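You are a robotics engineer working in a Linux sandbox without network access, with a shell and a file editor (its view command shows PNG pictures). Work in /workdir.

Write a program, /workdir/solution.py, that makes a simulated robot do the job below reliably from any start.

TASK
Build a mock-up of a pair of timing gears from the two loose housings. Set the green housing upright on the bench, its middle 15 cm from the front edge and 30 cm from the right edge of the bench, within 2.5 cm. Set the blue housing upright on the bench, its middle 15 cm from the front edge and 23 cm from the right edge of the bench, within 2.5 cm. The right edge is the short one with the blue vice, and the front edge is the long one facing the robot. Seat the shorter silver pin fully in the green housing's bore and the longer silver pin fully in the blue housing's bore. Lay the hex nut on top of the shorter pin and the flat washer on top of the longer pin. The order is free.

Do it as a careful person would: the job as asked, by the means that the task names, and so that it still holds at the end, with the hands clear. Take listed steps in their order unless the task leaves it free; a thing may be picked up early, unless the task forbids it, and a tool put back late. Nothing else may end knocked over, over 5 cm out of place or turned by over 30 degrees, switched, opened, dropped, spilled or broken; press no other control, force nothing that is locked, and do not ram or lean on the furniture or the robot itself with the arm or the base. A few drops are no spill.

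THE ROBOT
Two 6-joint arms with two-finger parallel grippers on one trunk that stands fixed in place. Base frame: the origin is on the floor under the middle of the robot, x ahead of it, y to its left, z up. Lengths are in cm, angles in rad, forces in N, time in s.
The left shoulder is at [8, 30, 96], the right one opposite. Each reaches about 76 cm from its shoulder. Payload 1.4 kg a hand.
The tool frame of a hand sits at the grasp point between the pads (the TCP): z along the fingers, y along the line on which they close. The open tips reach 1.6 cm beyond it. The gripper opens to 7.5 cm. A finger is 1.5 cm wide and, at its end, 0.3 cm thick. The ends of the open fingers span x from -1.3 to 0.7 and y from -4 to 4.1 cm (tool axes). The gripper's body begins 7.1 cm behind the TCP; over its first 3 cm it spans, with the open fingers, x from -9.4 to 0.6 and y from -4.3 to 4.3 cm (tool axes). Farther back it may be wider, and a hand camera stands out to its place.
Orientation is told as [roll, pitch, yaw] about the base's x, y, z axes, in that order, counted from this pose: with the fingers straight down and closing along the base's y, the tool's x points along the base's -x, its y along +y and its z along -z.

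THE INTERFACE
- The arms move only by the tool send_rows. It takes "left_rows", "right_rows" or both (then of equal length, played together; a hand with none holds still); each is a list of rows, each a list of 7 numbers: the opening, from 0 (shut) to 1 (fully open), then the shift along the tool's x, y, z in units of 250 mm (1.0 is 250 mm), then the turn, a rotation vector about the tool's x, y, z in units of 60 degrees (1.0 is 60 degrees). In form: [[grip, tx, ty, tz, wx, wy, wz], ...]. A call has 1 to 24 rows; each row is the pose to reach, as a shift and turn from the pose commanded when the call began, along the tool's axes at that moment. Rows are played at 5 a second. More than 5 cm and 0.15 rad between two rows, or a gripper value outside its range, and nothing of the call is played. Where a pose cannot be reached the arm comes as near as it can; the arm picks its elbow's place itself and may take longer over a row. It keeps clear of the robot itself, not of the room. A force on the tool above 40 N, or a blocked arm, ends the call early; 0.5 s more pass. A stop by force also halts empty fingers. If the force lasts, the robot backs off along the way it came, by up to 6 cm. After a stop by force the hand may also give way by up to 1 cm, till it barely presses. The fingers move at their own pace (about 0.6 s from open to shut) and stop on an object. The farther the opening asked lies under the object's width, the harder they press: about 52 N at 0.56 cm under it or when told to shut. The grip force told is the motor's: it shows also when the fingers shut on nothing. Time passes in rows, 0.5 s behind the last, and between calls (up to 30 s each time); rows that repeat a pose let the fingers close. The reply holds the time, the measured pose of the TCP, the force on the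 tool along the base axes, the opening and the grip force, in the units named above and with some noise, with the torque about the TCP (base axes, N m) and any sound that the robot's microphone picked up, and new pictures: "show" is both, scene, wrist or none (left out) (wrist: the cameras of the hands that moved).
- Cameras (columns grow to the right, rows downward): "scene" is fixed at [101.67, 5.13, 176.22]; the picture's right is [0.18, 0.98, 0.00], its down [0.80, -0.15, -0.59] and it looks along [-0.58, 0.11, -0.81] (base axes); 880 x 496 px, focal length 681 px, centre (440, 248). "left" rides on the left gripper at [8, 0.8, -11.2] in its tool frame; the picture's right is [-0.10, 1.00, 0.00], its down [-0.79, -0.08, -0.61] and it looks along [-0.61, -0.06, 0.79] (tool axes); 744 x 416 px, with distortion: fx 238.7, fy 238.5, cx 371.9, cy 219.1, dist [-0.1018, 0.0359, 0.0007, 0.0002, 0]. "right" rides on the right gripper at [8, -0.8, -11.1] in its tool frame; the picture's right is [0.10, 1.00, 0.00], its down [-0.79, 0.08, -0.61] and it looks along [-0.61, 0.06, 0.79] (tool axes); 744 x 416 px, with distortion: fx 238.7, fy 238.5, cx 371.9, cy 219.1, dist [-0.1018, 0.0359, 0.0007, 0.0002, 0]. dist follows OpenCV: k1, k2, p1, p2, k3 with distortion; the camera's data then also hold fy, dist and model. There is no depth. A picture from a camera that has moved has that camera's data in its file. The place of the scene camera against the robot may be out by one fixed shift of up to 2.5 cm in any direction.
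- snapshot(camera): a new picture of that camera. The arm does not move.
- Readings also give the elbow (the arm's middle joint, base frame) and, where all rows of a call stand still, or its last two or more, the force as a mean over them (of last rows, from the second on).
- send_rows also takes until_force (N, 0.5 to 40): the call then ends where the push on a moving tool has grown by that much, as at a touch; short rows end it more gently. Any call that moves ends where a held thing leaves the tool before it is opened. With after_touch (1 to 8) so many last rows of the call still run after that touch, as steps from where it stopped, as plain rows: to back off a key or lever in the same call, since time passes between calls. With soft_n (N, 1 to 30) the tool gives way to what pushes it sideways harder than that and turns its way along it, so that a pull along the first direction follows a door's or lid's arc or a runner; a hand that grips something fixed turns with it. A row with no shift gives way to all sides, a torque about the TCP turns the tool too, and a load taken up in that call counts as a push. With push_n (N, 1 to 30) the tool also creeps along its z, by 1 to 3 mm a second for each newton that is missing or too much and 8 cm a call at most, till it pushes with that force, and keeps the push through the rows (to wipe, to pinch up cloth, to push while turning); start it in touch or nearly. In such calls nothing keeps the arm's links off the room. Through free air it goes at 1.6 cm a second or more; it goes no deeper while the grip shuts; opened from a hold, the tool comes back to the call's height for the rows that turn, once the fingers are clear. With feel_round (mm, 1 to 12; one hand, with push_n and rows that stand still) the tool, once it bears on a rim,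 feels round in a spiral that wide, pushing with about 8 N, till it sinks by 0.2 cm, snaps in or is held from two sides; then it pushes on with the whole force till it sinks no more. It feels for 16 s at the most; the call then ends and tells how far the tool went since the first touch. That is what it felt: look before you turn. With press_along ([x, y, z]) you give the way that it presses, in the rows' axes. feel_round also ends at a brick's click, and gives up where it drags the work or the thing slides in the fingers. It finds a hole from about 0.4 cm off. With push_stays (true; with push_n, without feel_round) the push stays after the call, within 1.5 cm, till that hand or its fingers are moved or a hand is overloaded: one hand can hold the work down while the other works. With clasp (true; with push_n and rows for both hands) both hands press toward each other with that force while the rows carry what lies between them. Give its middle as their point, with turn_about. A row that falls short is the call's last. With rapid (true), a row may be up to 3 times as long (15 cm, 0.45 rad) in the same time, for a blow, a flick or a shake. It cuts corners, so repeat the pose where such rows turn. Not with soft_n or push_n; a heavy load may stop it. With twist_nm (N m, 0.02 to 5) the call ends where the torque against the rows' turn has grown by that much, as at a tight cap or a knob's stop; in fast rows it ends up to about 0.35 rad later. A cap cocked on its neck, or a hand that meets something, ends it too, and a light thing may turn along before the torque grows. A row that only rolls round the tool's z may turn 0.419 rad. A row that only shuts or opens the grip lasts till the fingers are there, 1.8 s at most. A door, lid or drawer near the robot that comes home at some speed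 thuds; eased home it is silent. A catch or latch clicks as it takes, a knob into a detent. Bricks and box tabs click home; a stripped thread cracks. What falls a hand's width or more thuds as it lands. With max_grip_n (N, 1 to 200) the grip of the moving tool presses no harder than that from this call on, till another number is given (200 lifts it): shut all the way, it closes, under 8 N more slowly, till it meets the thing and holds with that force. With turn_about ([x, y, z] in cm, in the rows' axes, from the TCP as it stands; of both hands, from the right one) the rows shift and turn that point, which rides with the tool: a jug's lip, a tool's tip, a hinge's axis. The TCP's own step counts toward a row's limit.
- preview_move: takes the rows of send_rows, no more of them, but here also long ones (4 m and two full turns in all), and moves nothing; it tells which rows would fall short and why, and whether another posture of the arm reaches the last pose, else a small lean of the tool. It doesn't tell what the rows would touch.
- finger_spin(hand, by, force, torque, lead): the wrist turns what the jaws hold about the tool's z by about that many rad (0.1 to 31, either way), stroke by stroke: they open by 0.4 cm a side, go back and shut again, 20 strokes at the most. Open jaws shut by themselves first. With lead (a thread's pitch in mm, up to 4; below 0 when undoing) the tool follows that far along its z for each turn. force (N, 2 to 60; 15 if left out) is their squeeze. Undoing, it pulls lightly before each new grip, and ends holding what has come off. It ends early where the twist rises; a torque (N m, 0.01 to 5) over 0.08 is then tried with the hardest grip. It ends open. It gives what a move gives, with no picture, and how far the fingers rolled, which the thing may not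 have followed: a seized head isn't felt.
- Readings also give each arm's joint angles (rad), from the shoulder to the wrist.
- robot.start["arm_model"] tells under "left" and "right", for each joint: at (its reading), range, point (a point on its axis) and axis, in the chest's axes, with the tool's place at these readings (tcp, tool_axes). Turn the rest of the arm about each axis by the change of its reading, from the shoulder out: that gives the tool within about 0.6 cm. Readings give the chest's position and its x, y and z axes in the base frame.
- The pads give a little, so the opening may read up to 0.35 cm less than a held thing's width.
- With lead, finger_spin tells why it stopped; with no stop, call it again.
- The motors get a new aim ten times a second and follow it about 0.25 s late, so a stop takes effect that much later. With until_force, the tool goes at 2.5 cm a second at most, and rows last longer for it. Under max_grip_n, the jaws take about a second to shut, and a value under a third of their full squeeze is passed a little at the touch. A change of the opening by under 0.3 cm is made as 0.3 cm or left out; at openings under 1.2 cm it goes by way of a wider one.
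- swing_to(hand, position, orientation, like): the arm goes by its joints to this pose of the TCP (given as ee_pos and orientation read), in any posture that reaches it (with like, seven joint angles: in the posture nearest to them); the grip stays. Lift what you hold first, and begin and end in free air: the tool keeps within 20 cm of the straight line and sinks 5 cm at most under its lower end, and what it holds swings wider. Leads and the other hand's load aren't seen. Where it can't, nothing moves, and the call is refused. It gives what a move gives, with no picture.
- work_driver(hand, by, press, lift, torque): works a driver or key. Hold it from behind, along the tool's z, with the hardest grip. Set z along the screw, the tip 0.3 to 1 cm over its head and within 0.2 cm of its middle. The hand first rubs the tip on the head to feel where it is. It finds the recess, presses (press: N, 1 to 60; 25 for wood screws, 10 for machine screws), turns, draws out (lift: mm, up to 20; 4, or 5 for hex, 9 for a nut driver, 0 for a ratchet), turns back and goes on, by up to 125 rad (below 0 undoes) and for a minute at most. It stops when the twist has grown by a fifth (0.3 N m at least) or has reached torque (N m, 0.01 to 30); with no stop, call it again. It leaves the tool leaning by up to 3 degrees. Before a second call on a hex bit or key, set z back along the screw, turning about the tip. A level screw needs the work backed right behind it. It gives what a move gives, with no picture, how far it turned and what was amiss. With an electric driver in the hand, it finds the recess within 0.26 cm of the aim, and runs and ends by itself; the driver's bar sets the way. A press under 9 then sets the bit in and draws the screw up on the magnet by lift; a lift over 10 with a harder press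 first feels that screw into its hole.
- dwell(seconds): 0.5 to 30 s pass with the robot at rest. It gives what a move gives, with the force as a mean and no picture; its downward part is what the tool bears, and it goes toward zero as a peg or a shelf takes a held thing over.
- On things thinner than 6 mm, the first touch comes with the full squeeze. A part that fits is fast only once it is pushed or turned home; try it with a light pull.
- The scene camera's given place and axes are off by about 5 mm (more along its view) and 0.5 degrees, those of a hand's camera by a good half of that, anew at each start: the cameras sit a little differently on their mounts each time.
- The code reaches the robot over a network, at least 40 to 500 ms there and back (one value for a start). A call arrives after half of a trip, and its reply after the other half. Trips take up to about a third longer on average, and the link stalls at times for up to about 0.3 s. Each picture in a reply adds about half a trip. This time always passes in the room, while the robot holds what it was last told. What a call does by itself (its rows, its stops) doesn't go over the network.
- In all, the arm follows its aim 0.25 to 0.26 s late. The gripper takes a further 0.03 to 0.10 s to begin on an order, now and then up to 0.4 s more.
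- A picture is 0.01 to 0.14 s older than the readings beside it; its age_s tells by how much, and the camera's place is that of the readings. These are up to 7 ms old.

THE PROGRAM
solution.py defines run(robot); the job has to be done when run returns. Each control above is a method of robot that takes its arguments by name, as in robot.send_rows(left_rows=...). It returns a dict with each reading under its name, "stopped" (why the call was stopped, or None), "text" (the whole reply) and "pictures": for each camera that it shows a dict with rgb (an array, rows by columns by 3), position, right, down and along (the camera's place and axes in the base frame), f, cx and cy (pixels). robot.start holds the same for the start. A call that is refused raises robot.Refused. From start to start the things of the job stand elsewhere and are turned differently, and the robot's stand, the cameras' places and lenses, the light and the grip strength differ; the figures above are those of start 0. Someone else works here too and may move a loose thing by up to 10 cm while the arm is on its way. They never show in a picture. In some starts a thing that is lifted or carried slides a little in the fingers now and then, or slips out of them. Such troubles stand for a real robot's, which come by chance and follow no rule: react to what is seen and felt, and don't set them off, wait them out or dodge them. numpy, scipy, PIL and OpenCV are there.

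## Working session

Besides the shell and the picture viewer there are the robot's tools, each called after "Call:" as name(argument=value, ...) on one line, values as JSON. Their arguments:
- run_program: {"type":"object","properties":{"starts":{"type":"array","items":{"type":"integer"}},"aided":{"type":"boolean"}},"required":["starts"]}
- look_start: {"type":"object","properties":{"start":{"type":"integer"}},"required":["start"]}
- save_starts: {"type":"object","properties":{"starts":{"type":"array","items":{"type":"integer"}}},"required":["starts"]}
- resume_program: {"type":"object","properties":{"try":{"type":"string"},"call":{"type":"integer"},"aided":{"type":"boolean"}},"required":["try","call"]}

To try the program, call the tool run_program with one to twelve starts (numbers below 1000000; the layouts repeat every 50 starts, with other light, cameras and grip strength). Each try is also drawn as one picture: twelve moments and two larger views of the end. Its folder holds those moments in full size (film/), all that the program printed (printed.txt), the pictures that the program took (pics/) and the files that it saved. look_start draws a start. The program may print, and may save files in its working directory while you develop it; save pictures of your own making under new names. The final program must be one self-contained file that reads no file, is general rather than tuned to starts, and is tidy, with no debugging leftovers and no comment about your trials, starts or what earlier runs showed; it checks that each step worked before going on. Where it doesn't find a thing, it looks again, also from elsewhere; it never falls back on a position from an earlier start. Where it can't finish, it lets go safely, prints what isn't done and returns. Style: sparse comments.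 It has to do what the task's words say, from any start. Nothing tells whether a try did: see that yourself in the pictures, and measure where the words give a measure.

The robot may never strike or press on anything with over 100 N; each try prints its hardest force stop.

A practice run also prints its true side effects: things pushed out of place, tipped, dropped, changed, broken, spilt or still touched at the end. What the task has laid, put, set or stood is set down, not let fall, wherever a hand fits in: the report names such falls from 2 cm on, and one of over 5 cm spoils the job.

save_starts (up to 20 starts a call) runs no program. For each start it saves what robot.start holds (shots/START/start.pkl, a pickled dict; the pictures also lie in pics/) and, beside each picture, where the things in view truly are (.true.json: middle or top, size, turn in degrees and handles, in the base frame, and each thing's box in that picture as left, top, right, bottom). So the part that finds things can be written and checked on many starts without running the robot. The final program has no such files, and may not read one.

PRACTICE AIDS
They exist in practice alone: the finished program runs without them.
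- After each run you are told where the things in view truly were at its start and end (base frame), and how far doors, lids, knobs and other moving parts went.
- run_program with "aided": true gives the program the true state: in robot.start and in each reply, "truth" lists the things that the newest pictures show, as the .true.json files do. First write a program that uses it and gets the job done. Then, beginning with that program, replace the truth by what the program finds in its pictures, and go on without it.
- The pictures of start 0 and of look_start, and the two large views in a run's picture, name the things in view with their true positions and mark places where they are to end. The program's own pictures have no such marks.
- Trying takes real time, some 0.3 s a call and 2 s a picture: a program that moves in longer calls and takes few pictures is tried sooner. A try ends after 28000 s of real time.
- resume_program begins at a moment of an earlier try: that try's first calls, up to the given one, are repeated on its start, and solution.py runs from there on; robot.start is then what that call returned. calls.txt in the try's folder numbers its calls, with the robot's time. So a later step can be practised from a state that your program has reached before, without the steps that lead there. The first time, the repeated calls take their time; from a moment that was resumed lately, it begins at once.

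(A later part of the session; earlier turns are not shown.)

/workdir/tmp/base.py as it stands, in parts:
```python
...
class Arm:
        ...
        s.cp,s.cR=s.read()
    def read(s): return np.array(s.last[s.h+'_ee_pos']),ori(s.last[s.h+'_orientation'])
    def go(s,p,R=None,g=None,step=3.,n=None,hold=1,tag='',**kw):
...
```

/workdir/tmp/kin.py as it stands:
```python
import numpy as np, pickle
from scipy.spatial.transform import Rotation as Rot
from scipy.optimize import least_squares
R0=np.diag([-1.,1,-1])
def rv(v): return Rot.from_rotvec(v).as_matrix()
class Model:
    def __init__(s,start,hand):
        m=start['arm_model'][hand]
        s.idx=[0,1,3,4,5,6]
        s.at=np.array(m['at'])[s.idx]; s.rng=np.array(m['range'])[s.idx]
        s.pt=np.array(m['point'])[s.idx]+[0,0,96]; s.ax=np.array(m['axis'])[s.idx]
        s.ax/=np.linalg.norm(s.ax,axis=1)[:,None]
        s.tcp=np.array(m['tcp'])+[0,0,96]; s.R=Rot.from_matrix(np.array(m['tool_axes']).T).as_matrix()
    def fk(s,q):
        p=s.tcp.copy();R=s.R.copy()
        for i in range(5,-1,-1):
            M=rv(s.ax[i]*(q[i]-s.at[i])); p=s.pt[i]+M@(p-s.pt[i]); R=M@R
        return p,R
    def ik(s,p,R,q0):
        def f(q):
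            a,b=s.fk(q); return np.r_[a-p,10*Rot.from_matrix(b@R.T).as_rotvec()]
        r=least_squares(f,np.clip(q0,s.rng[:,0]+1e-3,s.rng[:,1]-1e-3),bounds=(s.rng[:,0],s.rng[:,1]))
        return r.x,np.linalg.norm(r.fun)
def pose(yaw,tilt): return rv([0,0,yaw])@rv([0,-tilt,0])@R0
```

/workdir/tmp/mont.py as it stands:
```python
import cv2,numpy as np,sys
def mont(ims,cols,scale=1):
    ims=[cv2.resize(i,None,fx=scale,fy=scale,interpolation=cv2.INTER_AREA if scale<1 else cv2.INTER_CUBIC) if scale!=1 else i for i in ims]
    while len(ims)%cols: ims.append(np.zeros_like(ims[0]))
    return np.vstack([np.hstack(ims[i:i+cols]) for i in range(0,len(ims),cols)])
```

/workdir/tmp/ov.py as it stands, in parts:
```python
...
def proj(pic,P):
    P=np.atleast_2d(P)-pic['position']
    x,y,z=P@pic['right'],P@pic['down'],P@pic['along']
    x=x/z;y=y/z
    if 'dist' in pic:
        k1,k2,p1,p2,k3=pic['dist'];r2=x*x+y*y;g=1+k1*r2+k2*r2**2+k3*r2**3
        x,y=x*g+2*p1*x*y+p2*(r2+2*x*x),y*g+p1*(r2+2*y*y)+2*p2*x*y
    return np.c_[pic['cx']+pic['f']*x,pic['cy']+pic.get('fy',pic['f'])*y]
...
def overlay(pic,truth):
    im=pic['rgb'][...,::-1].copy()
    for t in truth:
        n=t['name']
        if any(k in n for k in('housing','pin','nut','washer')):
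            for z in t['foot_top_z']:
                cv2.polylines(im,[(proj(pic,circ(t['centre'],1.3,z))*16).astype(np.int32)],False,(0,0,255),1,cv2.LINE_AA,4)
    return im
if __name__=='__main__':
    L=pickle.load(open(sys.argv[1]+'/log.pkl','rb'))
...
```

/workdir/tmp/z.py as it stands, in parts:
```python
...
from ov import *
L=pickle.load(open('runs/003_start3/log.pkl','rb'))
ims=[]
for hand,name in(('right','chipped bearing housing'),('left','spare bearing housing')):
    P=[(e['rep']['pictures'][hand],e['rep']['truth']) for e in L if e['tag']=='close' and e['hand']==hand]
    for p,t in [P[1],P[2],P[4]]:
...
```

View /workdir/tmp/a.png

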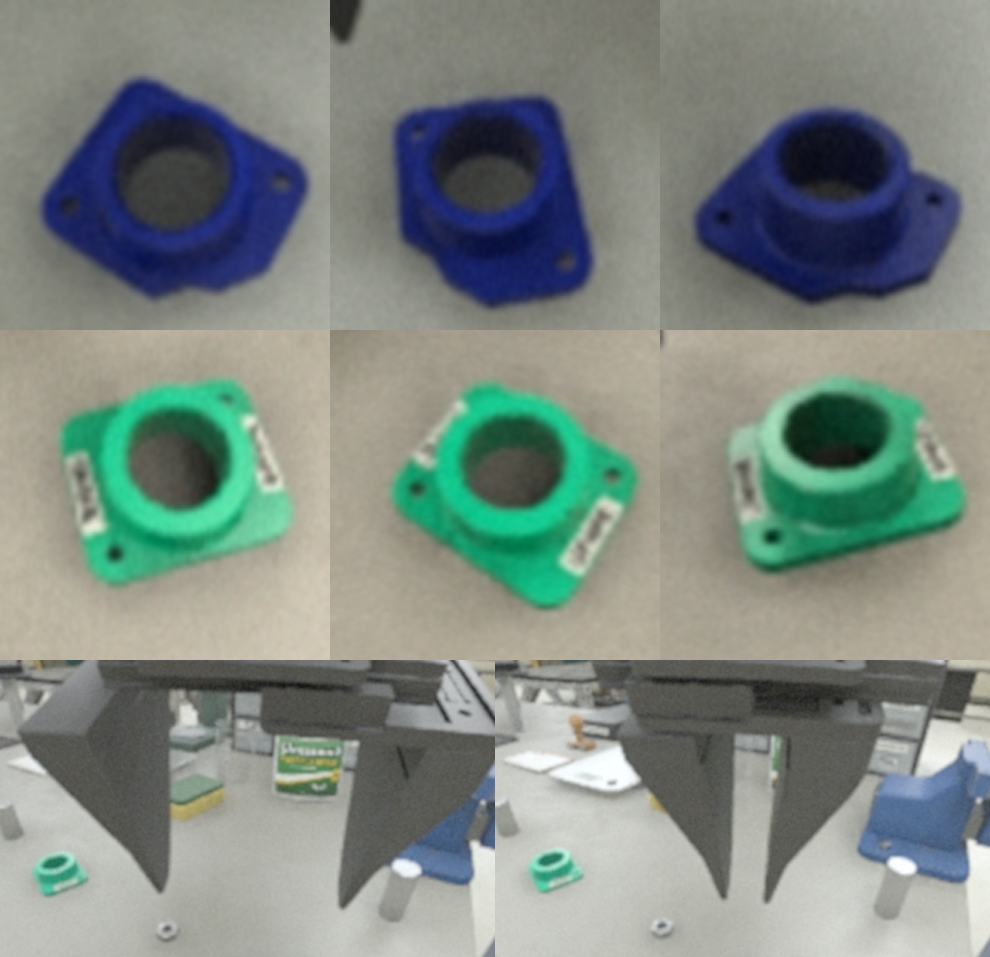

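```bash
cd /workdir; cat > tmp/vis.py <<'E'
import numpy as np, cv2
from scipy.spatial.transform import Rotation as Rot
from scipy.optimize import least_squares
def rot(v): return Rot.from_rotvec(v).as_matrix()
def rvec(R): return Rot.from_matrix(R).as_rotvec()
class View:
    def __init__(s,pic):
        s.rgb=pic['rgb']; img=s.rgb.astype(np.float32)
        s.eye=np.array(pic['position'],float)
        s.R=Rot.from_matrix(np.array([pic['right'],pic['down'],pic['along']]).T).as_matrix()
        s.f=np.array([pic['f'],pic.get('fy',pic['f'])]); s.c=np.array([pic['cx'],pic['cy']])-.5
        s.dist=np.array(pic.get('dist',np.zeros(5)),float)
        s.h,s.w=img.shape[:2]
        s.log=cv2.GaussianBlur(np.log(img+25),(0,0),.7)
        g=cv2.GaussianBlur(np.log(img+25),(0,0),1.0)
        s.gx=cv2.Sobel(g,cv2.CV_32F,1,0,ksize=1)/2; s.gy=cv2.Sobel(g,cv2.CV_32F,0,1,ksize=1)/2
    def local(s,Q):
        z=np.maximum(Q[...,2],1e-3);x=np.clip(Q[...,0]/z,-3,3);y=np.clip(Q[...,1]/z,-3,3)
        k1,k2,p1,p2,k3=s.dist;r2=x*x+y*y;g=1+r2*(k1+r2*(k2+r2*k3))
        return np.stack([x*g+2*p1*x*y+p2*(r2+2*x*x),y*g+p1*(r2+2*y*y)+2*p2*x*y],-1)*s.f+s.c
    def project(s,P): return s.local((P-s.eye)@s.R)
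def sample(img,uv):
    sh=uv.shape[:-1];m=uv.reshape(-1,2).astype(np.float32);n=len(m)
    m=np.pad(m,((0,-n%1024),(0,0))).reshape(-1,1024,2)
    o=cv2.remap(img,m,None,cv2.INTER_LINEAR,borderMode=cv2.BORDER_REPLICATE)
    return o.reshape(-1,*img.shape[2:])[:n].reshape(*sh,*img.shape[2:])
K=4
def arc(r,z,a0,a1,n):
    a=(a0+(a1-a0)*(np.arange(n*K)+.5)/(n*K)).reshape(n,K)
    return np.stack([r*np.cos(a),r*np.sin(a),np.full_like(a,z)],-1)
def line(p,q,n):
    t=((np.arange(n*K)+.5)/(n*K)).reshape(n,K,1);return np.array(p)*(1-t)+np.array(q)*t
def sides(r,z0,z1,e,n):
    a=np.arctan2(e[1],e[0]);b=np.arccos(min(r/np.hypot(e[0],e[1]),1))
    P=lambda a,z:[r*np.cos(a),r*np.sin(a),z]
    return [line(P(a+b,z0),P(a+b,z1),n),line(P(a-b,z1),P(a-b,z0),n)],a,b
D=dict(gb=1.37,go=2.0,gh=2.0,bb=1.37,bo=1.8,bh=2.3,pr=1.25,pt=1.22,wo=1.2,wi=.65,ni=.45)
def outline(kind,e,yaw=0):
    if kind in('short','long'):
        h=4.8 if kind=='short' else 5.7
        s,a,b=sides(D['pr'],.2,h-.2,e,3)
        return np.vstack([arc(D['pt'],h,0,2*np.pi,10),*s,arc(D['pr'],0.03,a-b,a+b,4)])
    if kind in('green','blue'):
        k=kind[0];h=D[k+'h']
        s,a,b=sides(D[k+'o'],.6,h-.1,e,1)
        return np.vstack([arc(D[k+'b'],h,0,2*np.pi,12),arc(D[k+'o'],h-.05,a+b,a-b+2*np.pi,5),*s])
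    if kind=='washer':
        return np.vstack([arc(D['wo'],.25,0,2*np.pi,10),arc(D['wi'],.25,0,2*np.pi,6)])
    if kind=='nut':
        return np.vstack([arc(.84,.8,0,2*np.pi,6),arc(D['ni'],.8,0,2*np.pi,6)])
def normals(uv):
    t=np.gradient(uv,axis=-2);t/=np.linalg.norm(t,axis=-1,keepdims=True)+1e-9
    return np.stack([t[...,1],-t[...,0]],-1)
def score(v,uv,n):
    gx,gy=sample(v.gx,uv),sample(v.gy,uv);nx,ny=n[...,:1],n[...,1:]
    a=np.sqrt(((gx*nx+gy*ny).mean(-2)**2).mean(-1));b=np.sqrt(((gx*ny-gy*nx).mean(-2)**2).mean(-1))
    g=np.maximum(a-b,0)
    return (g/(g+.03)).mean(-1)
def shift_search(v,uv,W):
    d=np.stack(np.meshgrid(np.arange(-W,W+1.),np.arange(-W,W+1.)),-1).reshape(-1,2)
    sc=score(v,uv+d[:,None,None],normals(uv));i=np.argmax(sc);return d[i],sc[i]
def edges(v,uv,W=3):
    n=normals(uv);t=np.arange(-W-.5,W+.51,.25)
    prof=sample(v.log,uv[:,:,None]+t[:,None]*n[:,:,None]).mean(1)
    g=np.sqrt(((prof[:,4:]-prof[:,:-4])**2).mean(-1));t=t[2:-2]
    pk=np.zeros_like(g);pk[:,1:-1]=g[:,1:-1]*((g[:,1:-1]>=g[:,2:])&(g[:,1:-1]>=g[:,:-2]))
    i=np.clip(np.argmax(pk*np.exp(-.5*(t/(W*.7))**2),1),1,len(t)-2);r=np.arange(len(g))
    a,b,c=g[r,i-1],g[r,i],g[r,i+1]
    off=t[i]+.125*np.clip((a-c)/np.minimum(a-2*b+c,-1e-9),-1,1)
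    return uv+off[:,None,None]*n,n,pk[r,i]
NAMES={'spare bearing housing':'green','chipped bearing housing':'blue','short aluminium pin':'short','aluminium pin':'long','nut':'nut','washer':'washer'}
def things(tr): return {NAMES[t['name']]:(np.array([*t['centre'][:2],t['foot_top_z'][0]]),np.radians(t['yaw'])) for t in tr if t['name'] in NAMES}
E
cat > tmp/cal.py <<'E'
import sys;sys.path.insert(0,'tmp')
from vis import *
import pickle
from mont import mont
R0=np.diag([-1.,1,-1])
np.set_printoptions(precision=2,suppress=True,linewidth=200)
def gripmask(v):
    g=v.rgb.astype(int);m=((g.max(2)<85)&(g.max(2)-g.min(2)<22)).astype(np.uint8)
    m[:165]=0;m[:,:180]=0;m[:,570:]=0
    m=cv2.morphologyEx(m,cv2.MORPH_OPEN,np.ones((3,3)))
    n,l=cv2.connectedComponents(m);keep=np.unique(l[330:360,300:450]);m=np.isin(l,keep[keep>0]).astype(np.uint8)
    return cv2.dilate(m,np.ones((7,7))).astype(np.float32)
def solve(pic,tcp,T,x0):
    v=View(pic);e0,Rr=v.eye.copy(),v.R.copy();mask=gripmask(v)
    def setp(x): M=rot(x[:3]);v.R=M@Rr;v.eye=tcp+M@(e0-tcp)+x[3:]
    def ok(uv): return (sample(mask,uv).max(-1)<.1)&(uv.min((1,2))>4)&(uv[...,0].max(1)<v.w-5)&(uv[...,1].max(1)<v.h-5)
    setp(x0);obs=[]
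    for k,(p,y) in T.items():
        P=p+outline(k,v.eye-p);uv=v.project(P);o=ok(uv)
        if o.mean()<.8 or np.linalg.norm(p-v.eye)>42: continue
        d,sc=shift_search(v,uv[o],14)
        if sc>.3: obs.append((k,P.mean((0,1)),v.project(P.mean((0,1)))+d))
    if len(obs)<3: return None
    def f(x):
        setp(x);return np.r_[np.concatenate([v.project(P)-u for k,P,u in obs]),(x-x0)[:3]/.05,(x-x0)[3:]/.5]
    x=least_squares(f,x0,loss='cauchy').x
    for W in(3,2,2):
        setp(x);E=[]
        for k,(p,y) in T.items():
            P=p+outline(k,v.eye-p);uv=v.project(P);o=ok(uv)
            if o.mean()<.5 or np.linalg.norm(p-v.eye)>45: continue
            u,n,g=edges(v,uv[o],W);E.append((P[o],u,n,g/(g+.04)))
        P,u,n,w=[np.concatenate(a) for a in zip(*E)]
        def f(x):
            setp(x);return np.r_[((v.project(P)-u)*n).sum(-1).mean(-1)*w/.4,(x-x0)[:3]/.1,(x-x0)[3:]/1]
        r=least_squares(f,x,loss='cauchy');x=r.x
    setp(x);sd=np.sqrt(np.diag(np.linalg.inv(r.jac.T@r.jac)))
    return v,x,sd,len(E),np.median(np.abs(r.fun))*.4
if __name__=='__main__':
  out=[]
  for run in sys.argv[1:]:
    L=pickle.load(open(run+'/log.pkl','rb'));T=things(pickle.load(open(run+'/start.pkl','rb'))['truth'])
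    for hand in('right','left'):
        x0=np.zeros(6);good=[]
        for rep in range(2):
          for i,e in enumerate(L):
            if e['hand']!=hand or e['tag'] not in('cal','close'):continue
            tcp=np.array(e['rep'][hand+'_ee_pos']);Rt=Rot.from_euler('xyz',e['rep'][hand+'_orientation']).as_matrix()@R0
            r=solve(e['rep']['pictures'][hand],tcp,T,np.r_[Rt@x0[:3],Rt@x0[3:]])
            if r is None: continue
            v,x,sd,n,res=r;xt=np.r_[Rt.T@x[:3],Rt.T@x[3:]]
            if rep==0: good.append(xt)
            elif sd[:3].max()<.008:
                q=np.array(e['rep'][hand+'_joint angles'])[[0,1,3,4,5,6]]
                print(hand[0],'%2d'%i,q,'tool rot',np.degrees(xt[:3]),'d',xt[3:],'sd %.2f %.2f'%(np.degrees(sd[:3]).max(),sd[3:].max()),n,'%.2f'%res)
                out.append(dict(run=run,hand=hand,i=i,q=q,x=x,sd=sd,tcp=tcp,Rt=Rt,eye=v.eye,R=v.R))
          x0=np.median(good,0)
  pickle.dump(out,open('tmp/cal.pkl','wb'))
E
python3 tmp/cal.py runs/003_start3 runs/003_start13
```

```text
r  7 [ 0.42  0.48  1.52  1.09  1.51 -0.81] tool rot [ 1.96 -2.27  0.43] d [-0.27  0.08  0.18] sd 0.25 0.04 5 0.21
r  8 [0.31 0.48 1.53 1.08 1.63 0.8 ] tool rot [-2.46 -0.93  0.36] d [-0.02  0.21  0.08] sd 0.35 0.05 4 0.29
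r  9 [0.39 0.13 2.01 0.57 1.58 0.02] tool rot [-0.32 -2.45  0.53] d [-0.31  0.13 -0.17] sd 0.22 0.04 5 0.30
r 10 [0.8  0.11 2.03 0.37 1.76 0.25] tool rot [-0.41 -1.99  0.33] d [-0.32  0.49 -0.19] sd 0.15 0.04 5 0.33
r 11 [0.76 0.24 1.72 0.88 1.81 0.65] tool rot [-1.07 -1.49  0.56] d [ 0.1   0.72 -0.1 ] sd 0.26 0.07 6 0.33
r 12 [0.57 0.12 1.95 0.56 1.74 0.28] tool rot [-0.41 -1.46  0.23] d [-0.31  0.57 -0.19] sd 0.23 0.05 4 0.19
r 13 [0.35 0.16 1.81 1.03 1.62 0.31] tool rot [-0.7  -2.22  0.38] d [-0.11  0.43  0.09] sd 0.31 0.10 5 0.17
r 14 [ 0.26 -0.01  2.07  0.56  1.12 -0.66] tool rot [ 1.2  -3.08 -0.99] d [-0.38  0.21 -0.36] sd 0.17 0.03 5 0.26
r 15 [ 0.57  0.44  1.46  1.14  1.5  -0.62] tool rot [-0.28 -2.28  0.5 ] d [-0.39 -0.11  0.38] sd 0.38 0.07 5 0.21
r 16 [ 0.32 -0.16  2.14  0.63  1.48 -0.17] tool rot [-0.22 -3.29  0.14] d [-0.24  0.22 -0.13] sd 0.23 0.06 5 0.30
r 17 [0.27 0.22 1.7  0.95 1.75 0.59] tool rot [-2.05 -1.48  0.67] d [-0.16  0.24 -0.05] sd 0.35 0.08 3 0.17
r 19 [ 0.59  0.35  1.51  1.19  1.52 -0.42] tool rot [ 0.55 -1.99  0.19] d [-0.55  0.37  0.11] sd 0.33 0.08 5 0.26
r 20 [0.71 0.2  1.87 0.58 1.82 0.42] tool rot [-0.68 -1.85  0.46] d [-0.17  0.41 -0.05] sd 0.20 0.04 5 0.30
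r 22 [ 0.24 -0.25  2.19  0.76  1.33 -0.48] tool rot [-0.23 -6.36 -0.82] d [ 0.63 -0.14 -0.35] sd 0.34 0.13 4 0.23
r 23 [ 0.32 -0.2   2.16  0.76  1.19 -0.68] tool rot [ 1.52 -2.51 -0.72] d [-0.33  0.16 -0.22] sd 0.33 0.11 4 0.26
r 24 [ 0.63 -0.01  1.89  0.96  1.53 -0.13] tool rot [ 0.07 -2.8   0.38] d [-0.29  0.46 -0.09] sd 0.31 0.11 5 0.20
l 32 [0.49 0.76 1.07 1.31 1.57 0.  ] tool rot [-0.3   2.2   2.84] d [ 0.55  0.23 -0.69] sd 0.38 0.06 5 0.24
l 36 [0.51 0.32 1.78 0.62 1.57 0.01] tool rot [-0.43  1.49  3.22] d [ 1.03  0.31 -0.38] sd 0.35 0.05 5 0.31
l 39 [1.02 0.55 1.34 0.72 1.72 0.26] tool rot [-2.35  3.06  3.91] d [1.11 0.85 0.07] sd 0.34 0.09 4 0.22
l 42 [0.99 0.32 1.68 0.52 1.84 0.36] tool rot [-1.06  3.16  3.56] d [ 0.98  0.91 -0.08] sd 0.23 0.07 5 0.27
l 43 [0.73 0.27 1.74 0.52 1.75 0.26] tool rot [-0.79  3.63  3.41] d [ 0.88  0.53 -0.2 ] sd 0.36 0.09 4 0.26
l 47 [0.78 0.02 2.13 0.36 1.84 0.35] tool rot [-1.08  1.13  3.88] d [ 1.23  0.79 -0.08] sd 0.37 0.06 5 0.23
l 50 [ 0.73 -0.01  2.11  0.46  1.67  0.14] tool rot [-1.03  1.4   3.69] d [ 1.26  0.43 -0.12] sd 0.43 0.07 5 0.29
r  5 [0.34 0.7  1.16 1.1  1.57 0.01] tool rot [-0.18  0.62 -3.44] d [ 0.04  0.13 -0.05] sd 0.44 0.09 5 0.16
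r  6 [ 0.32  0.86  0.87  1.23  1.57 -0.02] tool rot [ 0.12  0.38 -3.36] d [ 0.08  0.14 -0.17] sd 0.41 0.10 5 0.18
r  9 [0.34 0.44 1.61 0.67 1.58 0.01] tool rot [ 0.2   0.67 -3.23] d [ 0.2  -0.01 -0.1 ] sd 0.28 0.07 6 0.31
r 10 [0.76 0.44 1.6  0.46 1.75 0.24] tool rot [-0.16  0.84 -3.48] d [ 0.28 -0.37  0.08] sd 0.25 0.05 5 0.23
r 11 [0.72 0.59 1.22 1.02 1.81 0.65] tool rot [ 0.47  0.71 -3.75] d [ 0.14 -0.06 -0.04] sd 0.30 0.07 5 0.22
r 12 [0.56 0.44 1.52 0.66 1.74 0.27] tool rot [-0.11  1.17 -3.63] d [ 0.19 -0.07  0.13] sd 0.25 0.05 6 0.20
r 13 [0.39 0.5  1.34 1.16 1.62 0.31] tool rot [ 0.18  0.52 -3.5 ] d [ 0.08  0.03 -0.07] sd 0.36 0.12 6 0.27
r 14 [ 0.32  0.32  1.69  0.6   1.13 -0.63] tool rot [-0.57  0.92 -2.92] d [0.13 0.11 0.16] sd 0.21 0.06 6 0.23
r 16 [ 0.35  0.09  1.92  0.55  1.48 -0.14] tool rot [ 0.22  0.46 -3.63] d [ 0.39  0.22 -0.18] sd 0.30 0.10 5 0.23
r 19 [ 0.33  0.34  1.72  0.56  1.27 -0.48] tool rot [-0.41  0.95 -3.05] d [0.15 0.04 0.02] sd 0.20 0.06 5 0.21
r 20 [0.76 0.17 1.82 0.56 1.92 0.47] tool rot [ 0.53 -0.05 -3.81] d [ 0.42 -0.22  0.1 ] sd 0.40 0.09 6 0.22
r 22 [ 0.65  0.52  1.34  0.7   1.43 -0.2 ] tool rot [-0.57  1.86 -3.44] d [ 0.21 -0.11 -0.04] sd 0.39 0.08 4 0.18
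r 23 [0.79 0.36 1.67 0.64 1.92 0.6 ] tool rot [ 0.5   0.62 -3.71] d [ 0.14 -0.29  0.11] sd 0.35 0.06 5 0.31
r 24 [ 0.38  0.62  1.16  1.14  1.52 -0.25] tool rot [ 0.14  1.33 -3.22] d [-0.03  0.09 -0.23] sd 0.36 0.12 4 0.16
l 32 [0.45 0.79 0.99 1.17 1.57 0.01] tool rot [1.42 4.68 0.87] d [0.02 0.52 0.75] sd 0.46 0.12 4 0.15
l 33 [ 0.42  0.98  0.66  1.32  1.57 -0.02] tool rot [0.73 5.12 0.8 ] d [0.64 0.38 0.72] sd 0.41 0.11 4 0.24
l 34 [0.43 0.81 1.   1.18 1.77 0.84] tool rot [-2.44  3.73  1.3 ] d [-0.33  0.69  0.61] sd 0.26 0.05 4 0.23
l 36 [0.46 0.38 1.77 0.41 1.57 0.01] tool rot [1.03 3.72 0.94] d [0.54 0.58 1.1 ] sd 0.35 0.08 4 0.17
l 37 [0.73 0.25 1.78 0.64 1.68 0.21] tool rot [-0.13  4.07  1.23] d [0.56 0.99 0.75] sd 0.29 0.08 5 0.22
l 38 [ 0.51  0.21  1.78  0.61  1.44 -0.21] tool rot [1.4  3.93 0.29] d [0.62 0.47 0.64] sd 0.25 0.06 5 0.24
l 39 [0.87 0.57 1.33 0.72 1.72 0.26] tool rot [-0.49  4.21  1.5 ] d [0.6  1.24 1.  ] sd 0.23 0.04 5 0.22
l 40 [ 0.78  0.42  1.51  0.75  1.55 -0.05] tool rot [0.75 4.38 0.89] d [0.77 0.74 0.73] sd 0.31 0.06 5 0.27
l 41 [ 0.53  0.58  1.14  1.15  1.55 -0.07] tool rot [0.76 4.12 0.61] d [0.25 0.46 0.41] sd 0.27 0.07 5 0.19
l 42 [0.82 0.38 1.61 0.54 1.83 0.35] tool rot [-0.59  4.27  2.02] d [0.59 1.17 1.1 ] sd 0.23 0.04 6 0.19
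l 43 [0.56 0.36 1.6  0.55 1.75 0.25] tool rot [-0.2   4.41  1.65] d [0.43 0.69 1.03] sd 0.34 0.07 5 0.26
l 44 [0.73 0.57 1.15 1.23 1.65 0.35] tool rot [-1.47  3.81  0.76] d [0.1  0.9  0.57] sd 0.36 0.12 5 0.24
l 45 [ 0.53  0.26  1.81  0.62  1.35 -0.42] tool rot [ 2.06  3.52 -0.08] d [0.69 0.28 0.57] sd 0.29 0.07 5 0.21
l 46 [ 0.49  0.63  1.17  0.89  1.49 -0.16] tool rot [1.18 4.28 0.54] d [0.49 0.4  0.67] sd 0.23 0.05 6 0.25
l 47 [0.7  0.61 1.29 0.98 1.77 0.64] tool rot [-2.    3.6   1.28] d [-0.05  1.07  0.75] sd 0.27 0.11 4 0.26
l 49 [0.82 0.71 0.88 1.38 1.65 0.48] tool rot [-1.3   3.79  0.99] d [0.03 1.24 0.53] sd 0.39 0.14 5 0.26
l 51 [ 0.77  0.47  1.42  0.97  1.41 -0.5 ] tool rot [ 2.82  3.38 -0.04] d [1.08 0.67 0.34] sd 0.37 0.09 4 0.25
l 52 [0.72 0.29 1.73 0.59 1.65 0.13] tool rot [0.21 4.29 1.35] d [0.64 0.74 0.74] sd 0.23 0.07 5 0.20
```

```bash
cd /workdir; cat > tmp/fitk.py <<'E'
import sys;sys.path.insert(0,'tmp')
from kin import *
np.set_printoptions(precision=2,suppress=True,linewidth=200)
C=pickle.load(open('tmp/cal.pkl','rb'))
def jac(m,q):
    p,R=m.fk(q);J=[]
    for i in range(6):
        d=q.copy();d[i]+=1e-5;a,b=m.fk(d);J.append(np.r_[Rot.from_matrix(b@R.T).as_rotvec(),a-p]/1e-5)
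    return np.array(J).T
for run in sorted({c['run'] for c in C}):
  st=pickle.load(open(run+'/start.pkl','rb'))
  for hand in('right','left'):
    m=Model(st,hand);S=[c for c in C if c['run']==run and c['hand']==hand]
    for mode in('tool','joint','joint+flex'):
        A=[];b=[];W=[]
        for c in S:
            J=jac(m,c['q']);Rt=c['Rt'];Z=np.zeros((3,3))
            H=np.block([[Rt,Z],[Z,Rt]])
            lever=(J[5]+Rt[:,0]@np.zeros((3,6)))/40
            A.append(np.hstack([H]+([J] if 'joint' in mode else [])+([J*lever] if 'flex' in mode else [])));b.append(c['x']);W.append(1/np.hypot(c['sd'],[.002]*3+[.04]*3))
        A=np.vstack(A);b=np.concatenate(b);W=np.concatenate(W)
        pr=np.r_[[.1 if mode=='tool' else .02]*3,[.5]*3,[.05]*(A.shape[1]-6)]
        r=least_squares(lambda x:np.r_[(A@x-b)*W,x/pr],np.zeros(A.shape[1]),loss='soft_l1');x=r.x
        e=(A@x-b).reshape(-1,6)
        print(run[-7:],hand,mode,'res deg',np.degrees(np.median(abs(e[:,:3]),0)),'cm',np.median(abs(e[:,3:]),0),'| he',np.degrees(x[:3]),x[3:6],'dq',np.degrees(x[6:]))
E
python3 tmp/fitk.py
```

```text
start13 right tool res deg [0.25 0.36 0.09] cm [0.04 0.14 0.09] | he [ 0.06  0.76 -3.46] [0.15 0.   0.03] dq []
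start13 right joint res deg [0.11 0.28 0.09] cm [0.05 0.1  0.09] | he [-0.12  0.1  -0.41] [-0.18  0.14 -0.12] dq [ 0.16  0.3   0.01  0.54  0.15 -2.85]
start13 right joint+flex res deg [0.1  0.2  0.08] cm [0.08 0.08 0.06] | he [-0.05  0.15 -0.42] [-0.07  0.14  0.08] dq [ 0.13  0.54 -1.92  0.96  0.08 -2.88 -0.    0.32 -1.99  0.   -0.21 -0.07]
start13 left tool res deg [0.95 0.63 0.19] cm [0.28 0.25 0.18] | he [0.39 3.99 0.93] [0.43 0.65 0.76] dq []
start13 left joint res deg [0.18 0.22 0.13] cm [0.06 0.25 0.19] | he [0.51 0.49 0.26] [-0.57 -0.12  0.11] dq [-1.07  2.08 -1.48  3.17 -0.61 -1.52]
start13 left joint+flex res deg [0.19 0.2  0.13] cm [0.08 0.22 0.07] | he [0.46 0.39 0.25] [-0.67 -0.09  0.1 ] dq [-1.    2.71 -4.82  3.84 -0.63 -1.48 -0.    0.61 -4.33  3.84 -1.66 -0.03]
_start3 right tool res deg [0.29 0.54 0.11] cm [0.1  0.12 0.16] | he [-0.49 -2.02  0.37] [-0.21  0.3  -0.08] dq []
_start3 right joint res deg [0.33 0.33 0.09] cm [0.06 0.13 0.1 ] | he [ 0.87 -0.65 -0.1 ] [-0.02  0.2  -0.13] dq [-0.35 -1.08  1.56 -2.33 -1.23 -0.04]
_start3 right joint+flex res deg [0.28 0.23 0.1 ] cm [0.06 0.13 0.05] | he [ 0.74 -0.52 -0.07] [-0.08  0.16 -0.34] dq [-0.22 -2.81  3.87 -3.   -1.07  0.07 -0.   -2.11  2.55 -0.93  1.81  0.11]
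_start3 left tool res deg [0.64 0.68 0.1 ] cm [0.21 0.21 0.25] | he [-0.75  2.14  3.39] [ 0.97  0.53 -0.23] dq []
_start3 left joint res deg [0.3  0.66 0.1 ] cm [0.03 0.02 0.15] | he [-1.8   0.06  0.42] [-0.43 -0.11 -0.37] dq [-0.98 -0.71  2.26  0.4  -1.96 -3.54]
_start3 left joint+flex res deg [0.25 0.76 0.12] cm [0.02 0.04 0.1 ] | he [-0.85  0.97  0.52] [-0.39 -0.44 -0.03] dq [-0.93 -3.14 -0.62  0.57 -0.82 -3.45 -0.   -1.35 -4.62  3.   -1.49 -0.02]
```

```bash
cd /workdir; cat > tmp/z.py <<'E'
import sys;sys.path.insert(0,'tmp')
from vis import *
from cal import gripmask
import pickle
from mont import mont
C=pickle.load(open('tmp/cal.pkl','rb'));LL={r:(pickle.load(open(r+'/log.pkl','rb')),things(pickle.load(open(r+'/start.pkl','rb'))['truth'])) for r in {c['run'] for c in C}}
V=[]
for c in C:
    L,T=LL[c['run']];v=View(L[c['i']]['rep']['pictures'][c['hand']]);v.eye=c['eye'];v.R=c['R'];V.append((v,T,gripmask(v)))
g=np.linspace(-3.5,3.5,350);X,Y=np.meshgrid(g,-g)
ims=[]
for k,zs in(('green',(.4,2.0)),('blue',(.4,2.3)),('washer',(.25,)),('nut',(.8,)),('long',(5.7,)),('short',(4.8,))):
  for z in zs:
    acc=[];s=.5 if k not in('green','blue') else 1
    for v,T,m in V:
        p,y=T[k];P=np.stack([X*s,Y*s,np.full_like(X,z)],-1)@rot([0,0,y]).T+p;uv=v.project(P);e=v.eye-p
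        if np.linalg.norm(e)>28 or e[2]/np.linalg.norm(e)<.55 or sample(m,uv).mean()>.02 or uv.min()<0 or uv[...,0].max()>743 or uv[...,1].max()>415: continue
        acc.append(sample(v.rgb,uv))
    im=np.mean(acc,0)[...,::-1] if acc else np.zeros((350,350,3));im=np.clip(im*(2 if k=='blue' else 1.2),0,255).astype(np.uint8).copy()
    for t in np.arange(-3,3.1,1):
        u=int((t+3.5)*50);im[u,::4]=(0,0,255);im[::4,u]=(0,0,255)
    cv2.putText(im,f'{k} {z} n={len(acc)}',(5,20),0,.6,(0,255,255),1);ims.append(im)
cv2.imwrite('tmp/a.png',mont(ims,4))
E
python3 tmp/z.py
```

```text
(no output)
```

View /workdir/tmp/a.png

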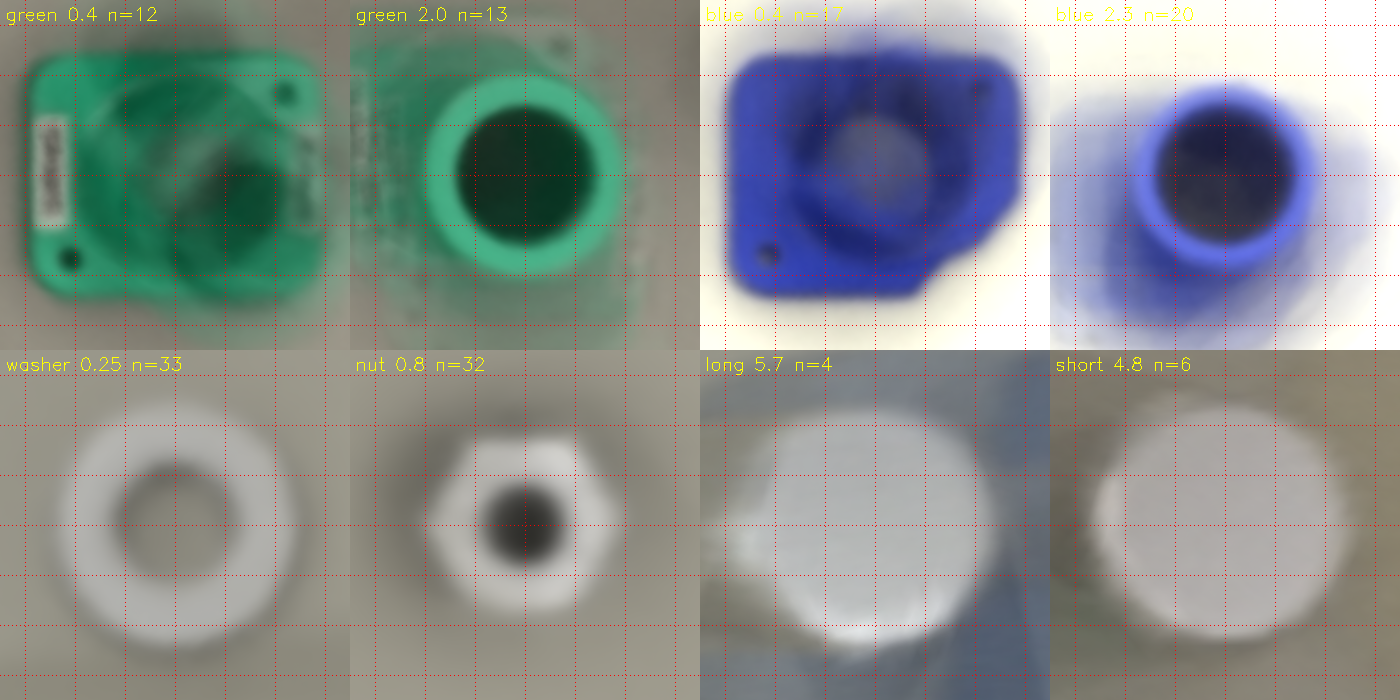

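```bash
cd /workdir; cat > tmp/fing.py <<'E'
import sys;sys.path.insert(0,'tmp')
from vis import *
import pickle
from mont import mont
np.set_printoptions(precision=2,suppress=True,linewidth=200)
R0=np.diag([-1.,1,-1])
def toolview(rep,hand):
    v=View(rep['pictures'][hand]);p=np.array(rep[hand+'_ee_pos']);Rt=Rot.from_euler('xyz',rep[hand+'_orientation']).as_matrix()@R0
    v.eye=Rt.T@(v.eye-p);v.R=Rt.T@v.R;return v
def scan(v,phi):
    u=np.arange(-1,1,.001);d=np.stack([-np.sin(phi)+0*u,u,np.cos(phi)+0*u],-1)
    g=sample(v.rgb.astype(np.float32),v.project(v.eye+d)).max(1)
    dark=g<88;e=np.flatnonzero(np.diff(dark.astype(int)))
    runs=[(a,b) for a,b in zip(e[:-1],e[1:]) if dark[a+1]]
    out=[]
    for a,b in runs:
        r=[]
        for k,s in((a,-1),(b,1)):
            lo=g[k-s*12] if b-a>24 else g[(a+b)//2];hi=g[np.clip(k+s*14,0,1999)];seg=g[k-12:k+13] 
            r.append(u[k]-s*.0125+s*.001*np.clip((hi-seg)/(hi-lo+1e-6),0,1).sum() if len(seg)==25 else np.nan)
        out.append(r)
    return np.array(out)
if __name__=='__main__':
  res={}
  for run in('runs/003_start3','runs/003_start13'):
    L=pickle.load(open(run+'/log.pkl','rb'))
    for hand in('right','left'):
        V=[(toolview(e['rep'],hand),e['rep'][hand+'_opening']) for e in L if e['tag']=='finger' and e['hand']==hand]
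        print(run,hand,V[0][0].eye,V[0][0].R[:,2])
        for ph in np.arange(30,50,1.):
            phi=np.radians(ph);U=[]
            for v,w in V:
                r=scan(v,phi)
                if len(r)<2:continue
                ex=(np.array([-1,1])*(w/2+.2+(ph-31)*.04)-v.eye[1])/14
                i=[np.argmin(abs(r.mean(1)-x)) for x in ex]
                U.append((w,r[i[0],0],r[i[0],1],r[i[1],0],r[i[1],1]))
            if len(U)<4: continue
            U=np.array(U);row=[]
            for a,b in((2,3),(1,4)):
                k,c=np.polyfit(U[:,0],U[:,b]-U[:,a],1);rho=1/k
                row+=[v.eye[0]-rho*np.sin(phi),c*rho/2,v.eye[2]+rho*np.cos(phi),v.eye[1]+rho*np.mean(U[:,a]+U[:,b])/2]
            res.setdefault(ph,[]).append(row)
  for ph,r in sorted(res.items()): print(ph,len(r),'inner x,dy,z,mid',np.median(r,0)[:4],'outer',np.median(r,0)[4:], 'sd',np.std(r,0)[[2,6]])
E
python3 tmp/fing.py
python3 - <<'E'
import sys;sys.path.insert(0,'tmp')
from fing import *
ims=[]
L=pickle.load(open('runs/003_start13/log.pkl','rb'))
acc=np.median([e['rep']['pictures']['right']['rgb'] for e in L if e['tag'] in('cal','close') and e['hand']=='right'],0)
im=np.clip(acc[160:330,200:560,::-1][::-1,::-1]*2.2,0,255).astype(np.uint8)
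cv2.imwrite('tmp/a.png',cv2.resize(im,None,fx=3,fy=3,interpolation=cv2.INTER_CUBIC))
E
```

```text
runs/003_start3 right [  8.05  -0.73 -11.1 ] [-0.61  0.06  0.79]
runs/003_start3 left [  8.     0.86 -11.15] [-0.61 -0.06  0.79]
runs/003_start13 right [  8.08  -0.76 -11.13] [-0.61  0.06  0.79]
runs/003_start13 left [  8.05   0.85 -11.19] [-0.61 -0.06  0.79]
30.0 1 inner x,dy,z,mid [-130.43  -12.06  228.66   53.47] outer [ 146.5   -12.06 -250.99  -51.75] sd [0. 0.]
31.0 4 inner x,dy,z,mid [ 0.5   0.03  1.48 -0.13] outer [ 1.12  0.31  0.37 -0.04] sd [17.51 18.  ]
32.0 4 inner x,dy,z,mid [-0.09  0.04  1.89  0.01] outer [0.72 0.41 0.63 0.15] sd [0.43 0.54]
33.0 4 inner x,dy,z,mid [-0.14  0.03  1.52  0.09] outer [0.72 0.49 0.18 0.1 ] sd [0.39 0.44]
34.0 4 inner x,dy,z,mid [-0.4   0.02  1.4   0.09] outer [ 0.73  0.56 -0.24  0.09] sd [0.4  0.41]
35.0 4 inner x,dy,z,mid [-0.51  0.02  1.06  0.09] outer [ 0.72  0.63 -0.63  0.09] sd [0.47 0.37]
36.0 4 inner x,dy,z,mid [nan nan nan nan] outer [nan nan nan nan] sd [nan nan]
37.0 4 inner x,dy,z,mid [-0.84  0.02  0.64  0.09] outer [ 0.72  0.79 -1.37  0.09] sd [0.51 0.35]
38.0 4 inner x,dy,z,mid [-1.04  0.02  0.48  0.09] outer [ 0.83  0.91 -1.92  0.09] sd [0.39 0.83]
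39.0 4 inner x,dy,z,mid [nan nan nan nan] outer [nan nan nan nan] sd [nan nan]
40.0 4 inner x,dy,z,mid [nan nan nan nan] outer [nan nan nan nan] sd [nan nan]
41.0 4 inner x,dy,z,mid [nan nan nan nan] outer [nan nan nan nan] sd [nan nan]
42.0 4 inner x,dy,z,mid [nan nan nan nan] outer [nan nan nan nan] sd [nan nan]
43.0 4 inner x,dy,z,mid [nan nan nan nan] outer [nan nan nan nan] sd [nan nan]
44.0 4 inner x,dy,z,mid [nan nan nan nan] outer [nan nan nan nan] sd [nan nan]
45.0 4 inner x,dy,z,mid [-2.7   0.08 -0.39 -0.04] outer [ 1.1   1.88 -4.2   0.13] sd [1.84 1.03]
46.0 4 inner x,dy,z,mid [nan nan nan nan] outer [nan nan nan nan] sd [nan nan]
47.0 4 inner x,dy,z,mid [-3.09  0.09 -0.75 -0.04] outer [ 1.25  2.09 -4.81 -0.04] sd [2.02 2.69]
48.0 4 inner x,dy,z,mid [nan nan nan nan] outer [nan nan nan nan] sd [nan nan]
49.0 4 inner x,dy,z,mid [nan nan nan nan] outer [nan nan nan nan] sd [nan nan]
```

View /workdir/tmp/a.png

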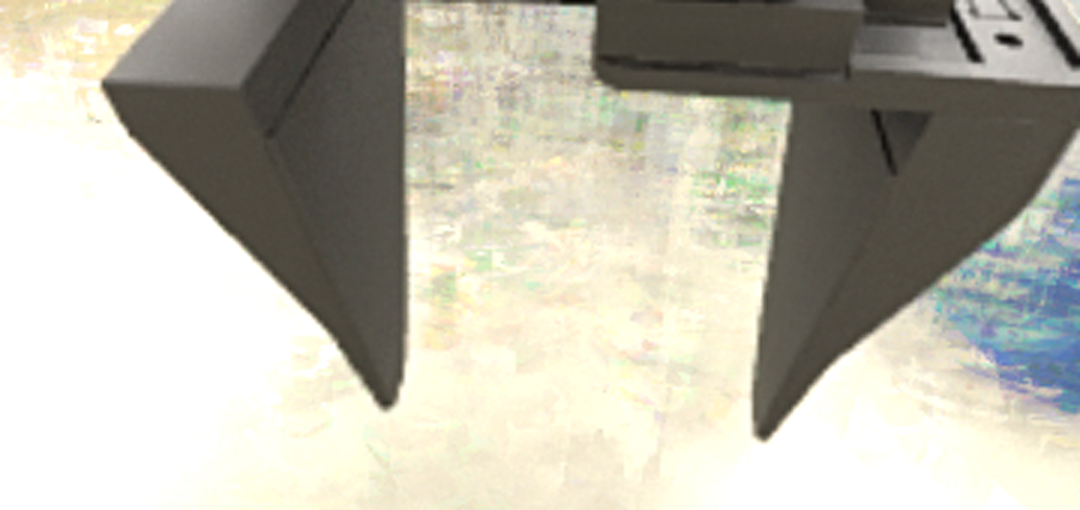

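Call:
save_starts(starts=[50,51,52,53,54,55,56,57,58,59,60,61,62,63,64,65,66,67,68,69])

```text
shots/50: start.pkl, pics/000_scene.true.json, pics/000_right.true.json, pics/000_left.true.json
shots/51: start.pkl, pics/000_scene.true.json, pics/000_right.true.json, pics/000_left.true.json
shots/52: start.pkl, pics/000_scene.true.json, pics/000_right.true.json, pics/000_left.true.json
shots/53: start.pkl, pics/000_scene.true.json, pics/000_right.true.json, pics/000_left.true.json
shots/54: start.pkl, pics/000_scene.true.json, pics/000_right.true.json, pics/000_left.true.json
shots/55: start.pkl, pics/000_scene.true.json, pics/000_right.true.json, pics/000_left.true.json
shots/56: start.pkl, pics/000_scene.true.json, pics/000_right.true.json, pics/000_left.true.json
shots/57: start.pkl, pics/000_scene.true.json, pics/000_right.true.json, pics/000_left.true.json
shots/58: start.pkl, pics/000_scene.true.json, pics/000_right.true.json, pics/000_left.true.json
shots/59: start.pkl, pics/000_scene.true.json, pics/000_right.true.json, pics/000_left.true.json
shots/60: start.pkl, pics/000_scene.true.json, pics/000_right.true.json, pics/000_left.true.json
shots/61: start.pkl, pics/000_scene.true.json, pics/000_right.true.json, pics/000_left.true.json
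shots/62: start.pkl, pics/000_scene.true.json, pics/000_right.true.json, pics/000_left.true.json
shots/63: start.pkl, pics/000_scene.true.json, pics/000_right.true.json, pics/000_left.true.json
shots/64: start.pkl, pics/000_scene.true.json, pics/000_right.true.json, pics/000_left.true.json
shots/65: start.pkl, pics/000_scene.true.json, pics/000_right.true.json, pics/000_left.true.json
shots/66: start.pkl, pics/000_scene.true.json, pics/000_right.true.json, pics/000_left.true.json
shots/67: start.pkl, pics/000_scene.true.json, pics/000_right.true.json, pics/000_left.true.json
shots/68: start.pkl, pics/000_scene.true.json, pics/000_right.true.json, pics/000_left.true.json
shots/69: start.pkl, pics/000_scene.true.json, pics/000_right.true.json, pics/000_left.true.json
```

Call:
save_starts(starts=[100,101,102,103,104,105,106,107,108,109,110,111,112,113,114,115,116,117,118,119])

```text
shots/100: start.pkl, pics/000_scene.true.json, pics/000_right.true.json, pics/000_left.true.json
shots/101: start.pkl, pics/000_scene.true.json, pics/000_right.true.json, pics/000_left.true.json
shots/102: start.pkl, pics/000_scene.true.json, pics/000_right.true.json, pics/000_left.true.json
shots/103: start.pkl, pics/000_scene.true.json, pics/000_right.true.json, pics/000_left.true.json
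shots/104: start.pkl, pics/000_scene.true.json, pics/000_right.true.json, pics/000_left.true.json
shots/105: start.pkl, pics/000_scene.true.json, pics/000_right.true.json, pics/000_left.true.json
shots/106: start.pkl, pics/000_scene.true.json, pics/000_right.true.json, pics/000_left.true.json
shots/107: start.pkl, pics/000_scene.true.json, pics/000_right.true.json, pics/000_left.true.json
shots/108: start.pkl, pics/000_scene.true.json, pics/000_right.true.json, pics/000_left.true.json
shots/109: start.pkl, pics/000_scene.true.json, pics/000_right.true.json, pics/000_left.true.json
shots/110: start.pkl, pics/000_scene.true.json, pics/000_right.true.json, pics/000_left.true.json
shots/111: start.pkl, pics/000_scene.true.json, pics/000_right.true.json, pics/000_left.true.json
shots/112: start.pkl, pics/000_scene.true.json, pics/000_right.true.json, pics/000_left.true.json
shots/113: start.pkl, pics/000_scene.true.json, pics/000_right.true.json, pics/000_left.true.json
shots/114: start.pkl, pics/000_scene.true.json, pics/000_right.true.json, pics/000_left.true.json
shots/115: start.pkl, pics/000_scene.true.json, pics/000_right.true.json, pics/000_left.true.json
shots/116: start.pkl, pics/000_scene.true.json, pics/000_right.true.json, pics/000_left.true.json
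shots/117: start.pkl, pics/000_scene.true.json, pics/000_right.true.json, pics/000_left.true.json
shots/118: start.pkl, pics/000_scene.true.json, pics/000_right.true.json, pics/000_left.true.json
shots/119: start.pkl, pics/000_scene.true.json, pics/000_right.true.json, pics/000_left.true.json
```

```bash
cd /workdir
cat > tmp/z.py <<'E'
import sys;sys.path.insert(0,'tmp')
from mont import *
import json,glob
rows=[]
S=[0,4,6,9,10,11,13,15,16,54,56,59,60,61,63,66,104,109,110,111,116,118]
for name in('washer','nut','short aluminium pin','aluminium pin'):
    r=[]
    for s in S:
        t=[o for o in json.load(open(f'shots/{s}/pics/000_scene.true.json'))['things'] if o['name']==name]
        im=cv2.imread(f'shots/{s}/pics/000_scene.png')
        if not t: r.append(np.zeros((120,120,3),np.uint8));continue
        b=t[0]['box'];w=24 if 'pin' not in name else 40
        r.append(cv2.resize(cv2.getRectSubPix(im,(w,w),((b[0]+b[2])/2,(b[1]+b[3])/2)),(120,120),interpolation=cv2.INTER_CUBIC))
    rows+=r
cv2.imwrite('tmp/a.png',mont(rows,11))
for s in (1,51,101,4,54,104):
    print(s,json.load(open(f'shots/{s}/pics/000_scene.json'))['position'],[o['centre'] for o in json.load(open(f'shots/{s}/pics/000_scene.true.json'))['things'] if o['name']=='nut'])
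E
python3 tmp/z.py
```

```text
1 [92.06, -84.41, 164.85] [[49.5, -2.5, 82.4]]
51 [58.1, -50.5, 164.7] [[49.5, -2.5, 82.4]]
101 [7.13, -15.98, 183.9] [[49.5, -2.5, 82.4]]
4 [70.85, -52.37, 157.67] [[50.2, 5.7, 82.4]]
54 [101.9, -33.4, 208.19] [[50.2, 5.7, 82.4]]
104 [107.46, 26.79, 180.35] [[50.2, 5.7, 82.4]]
```

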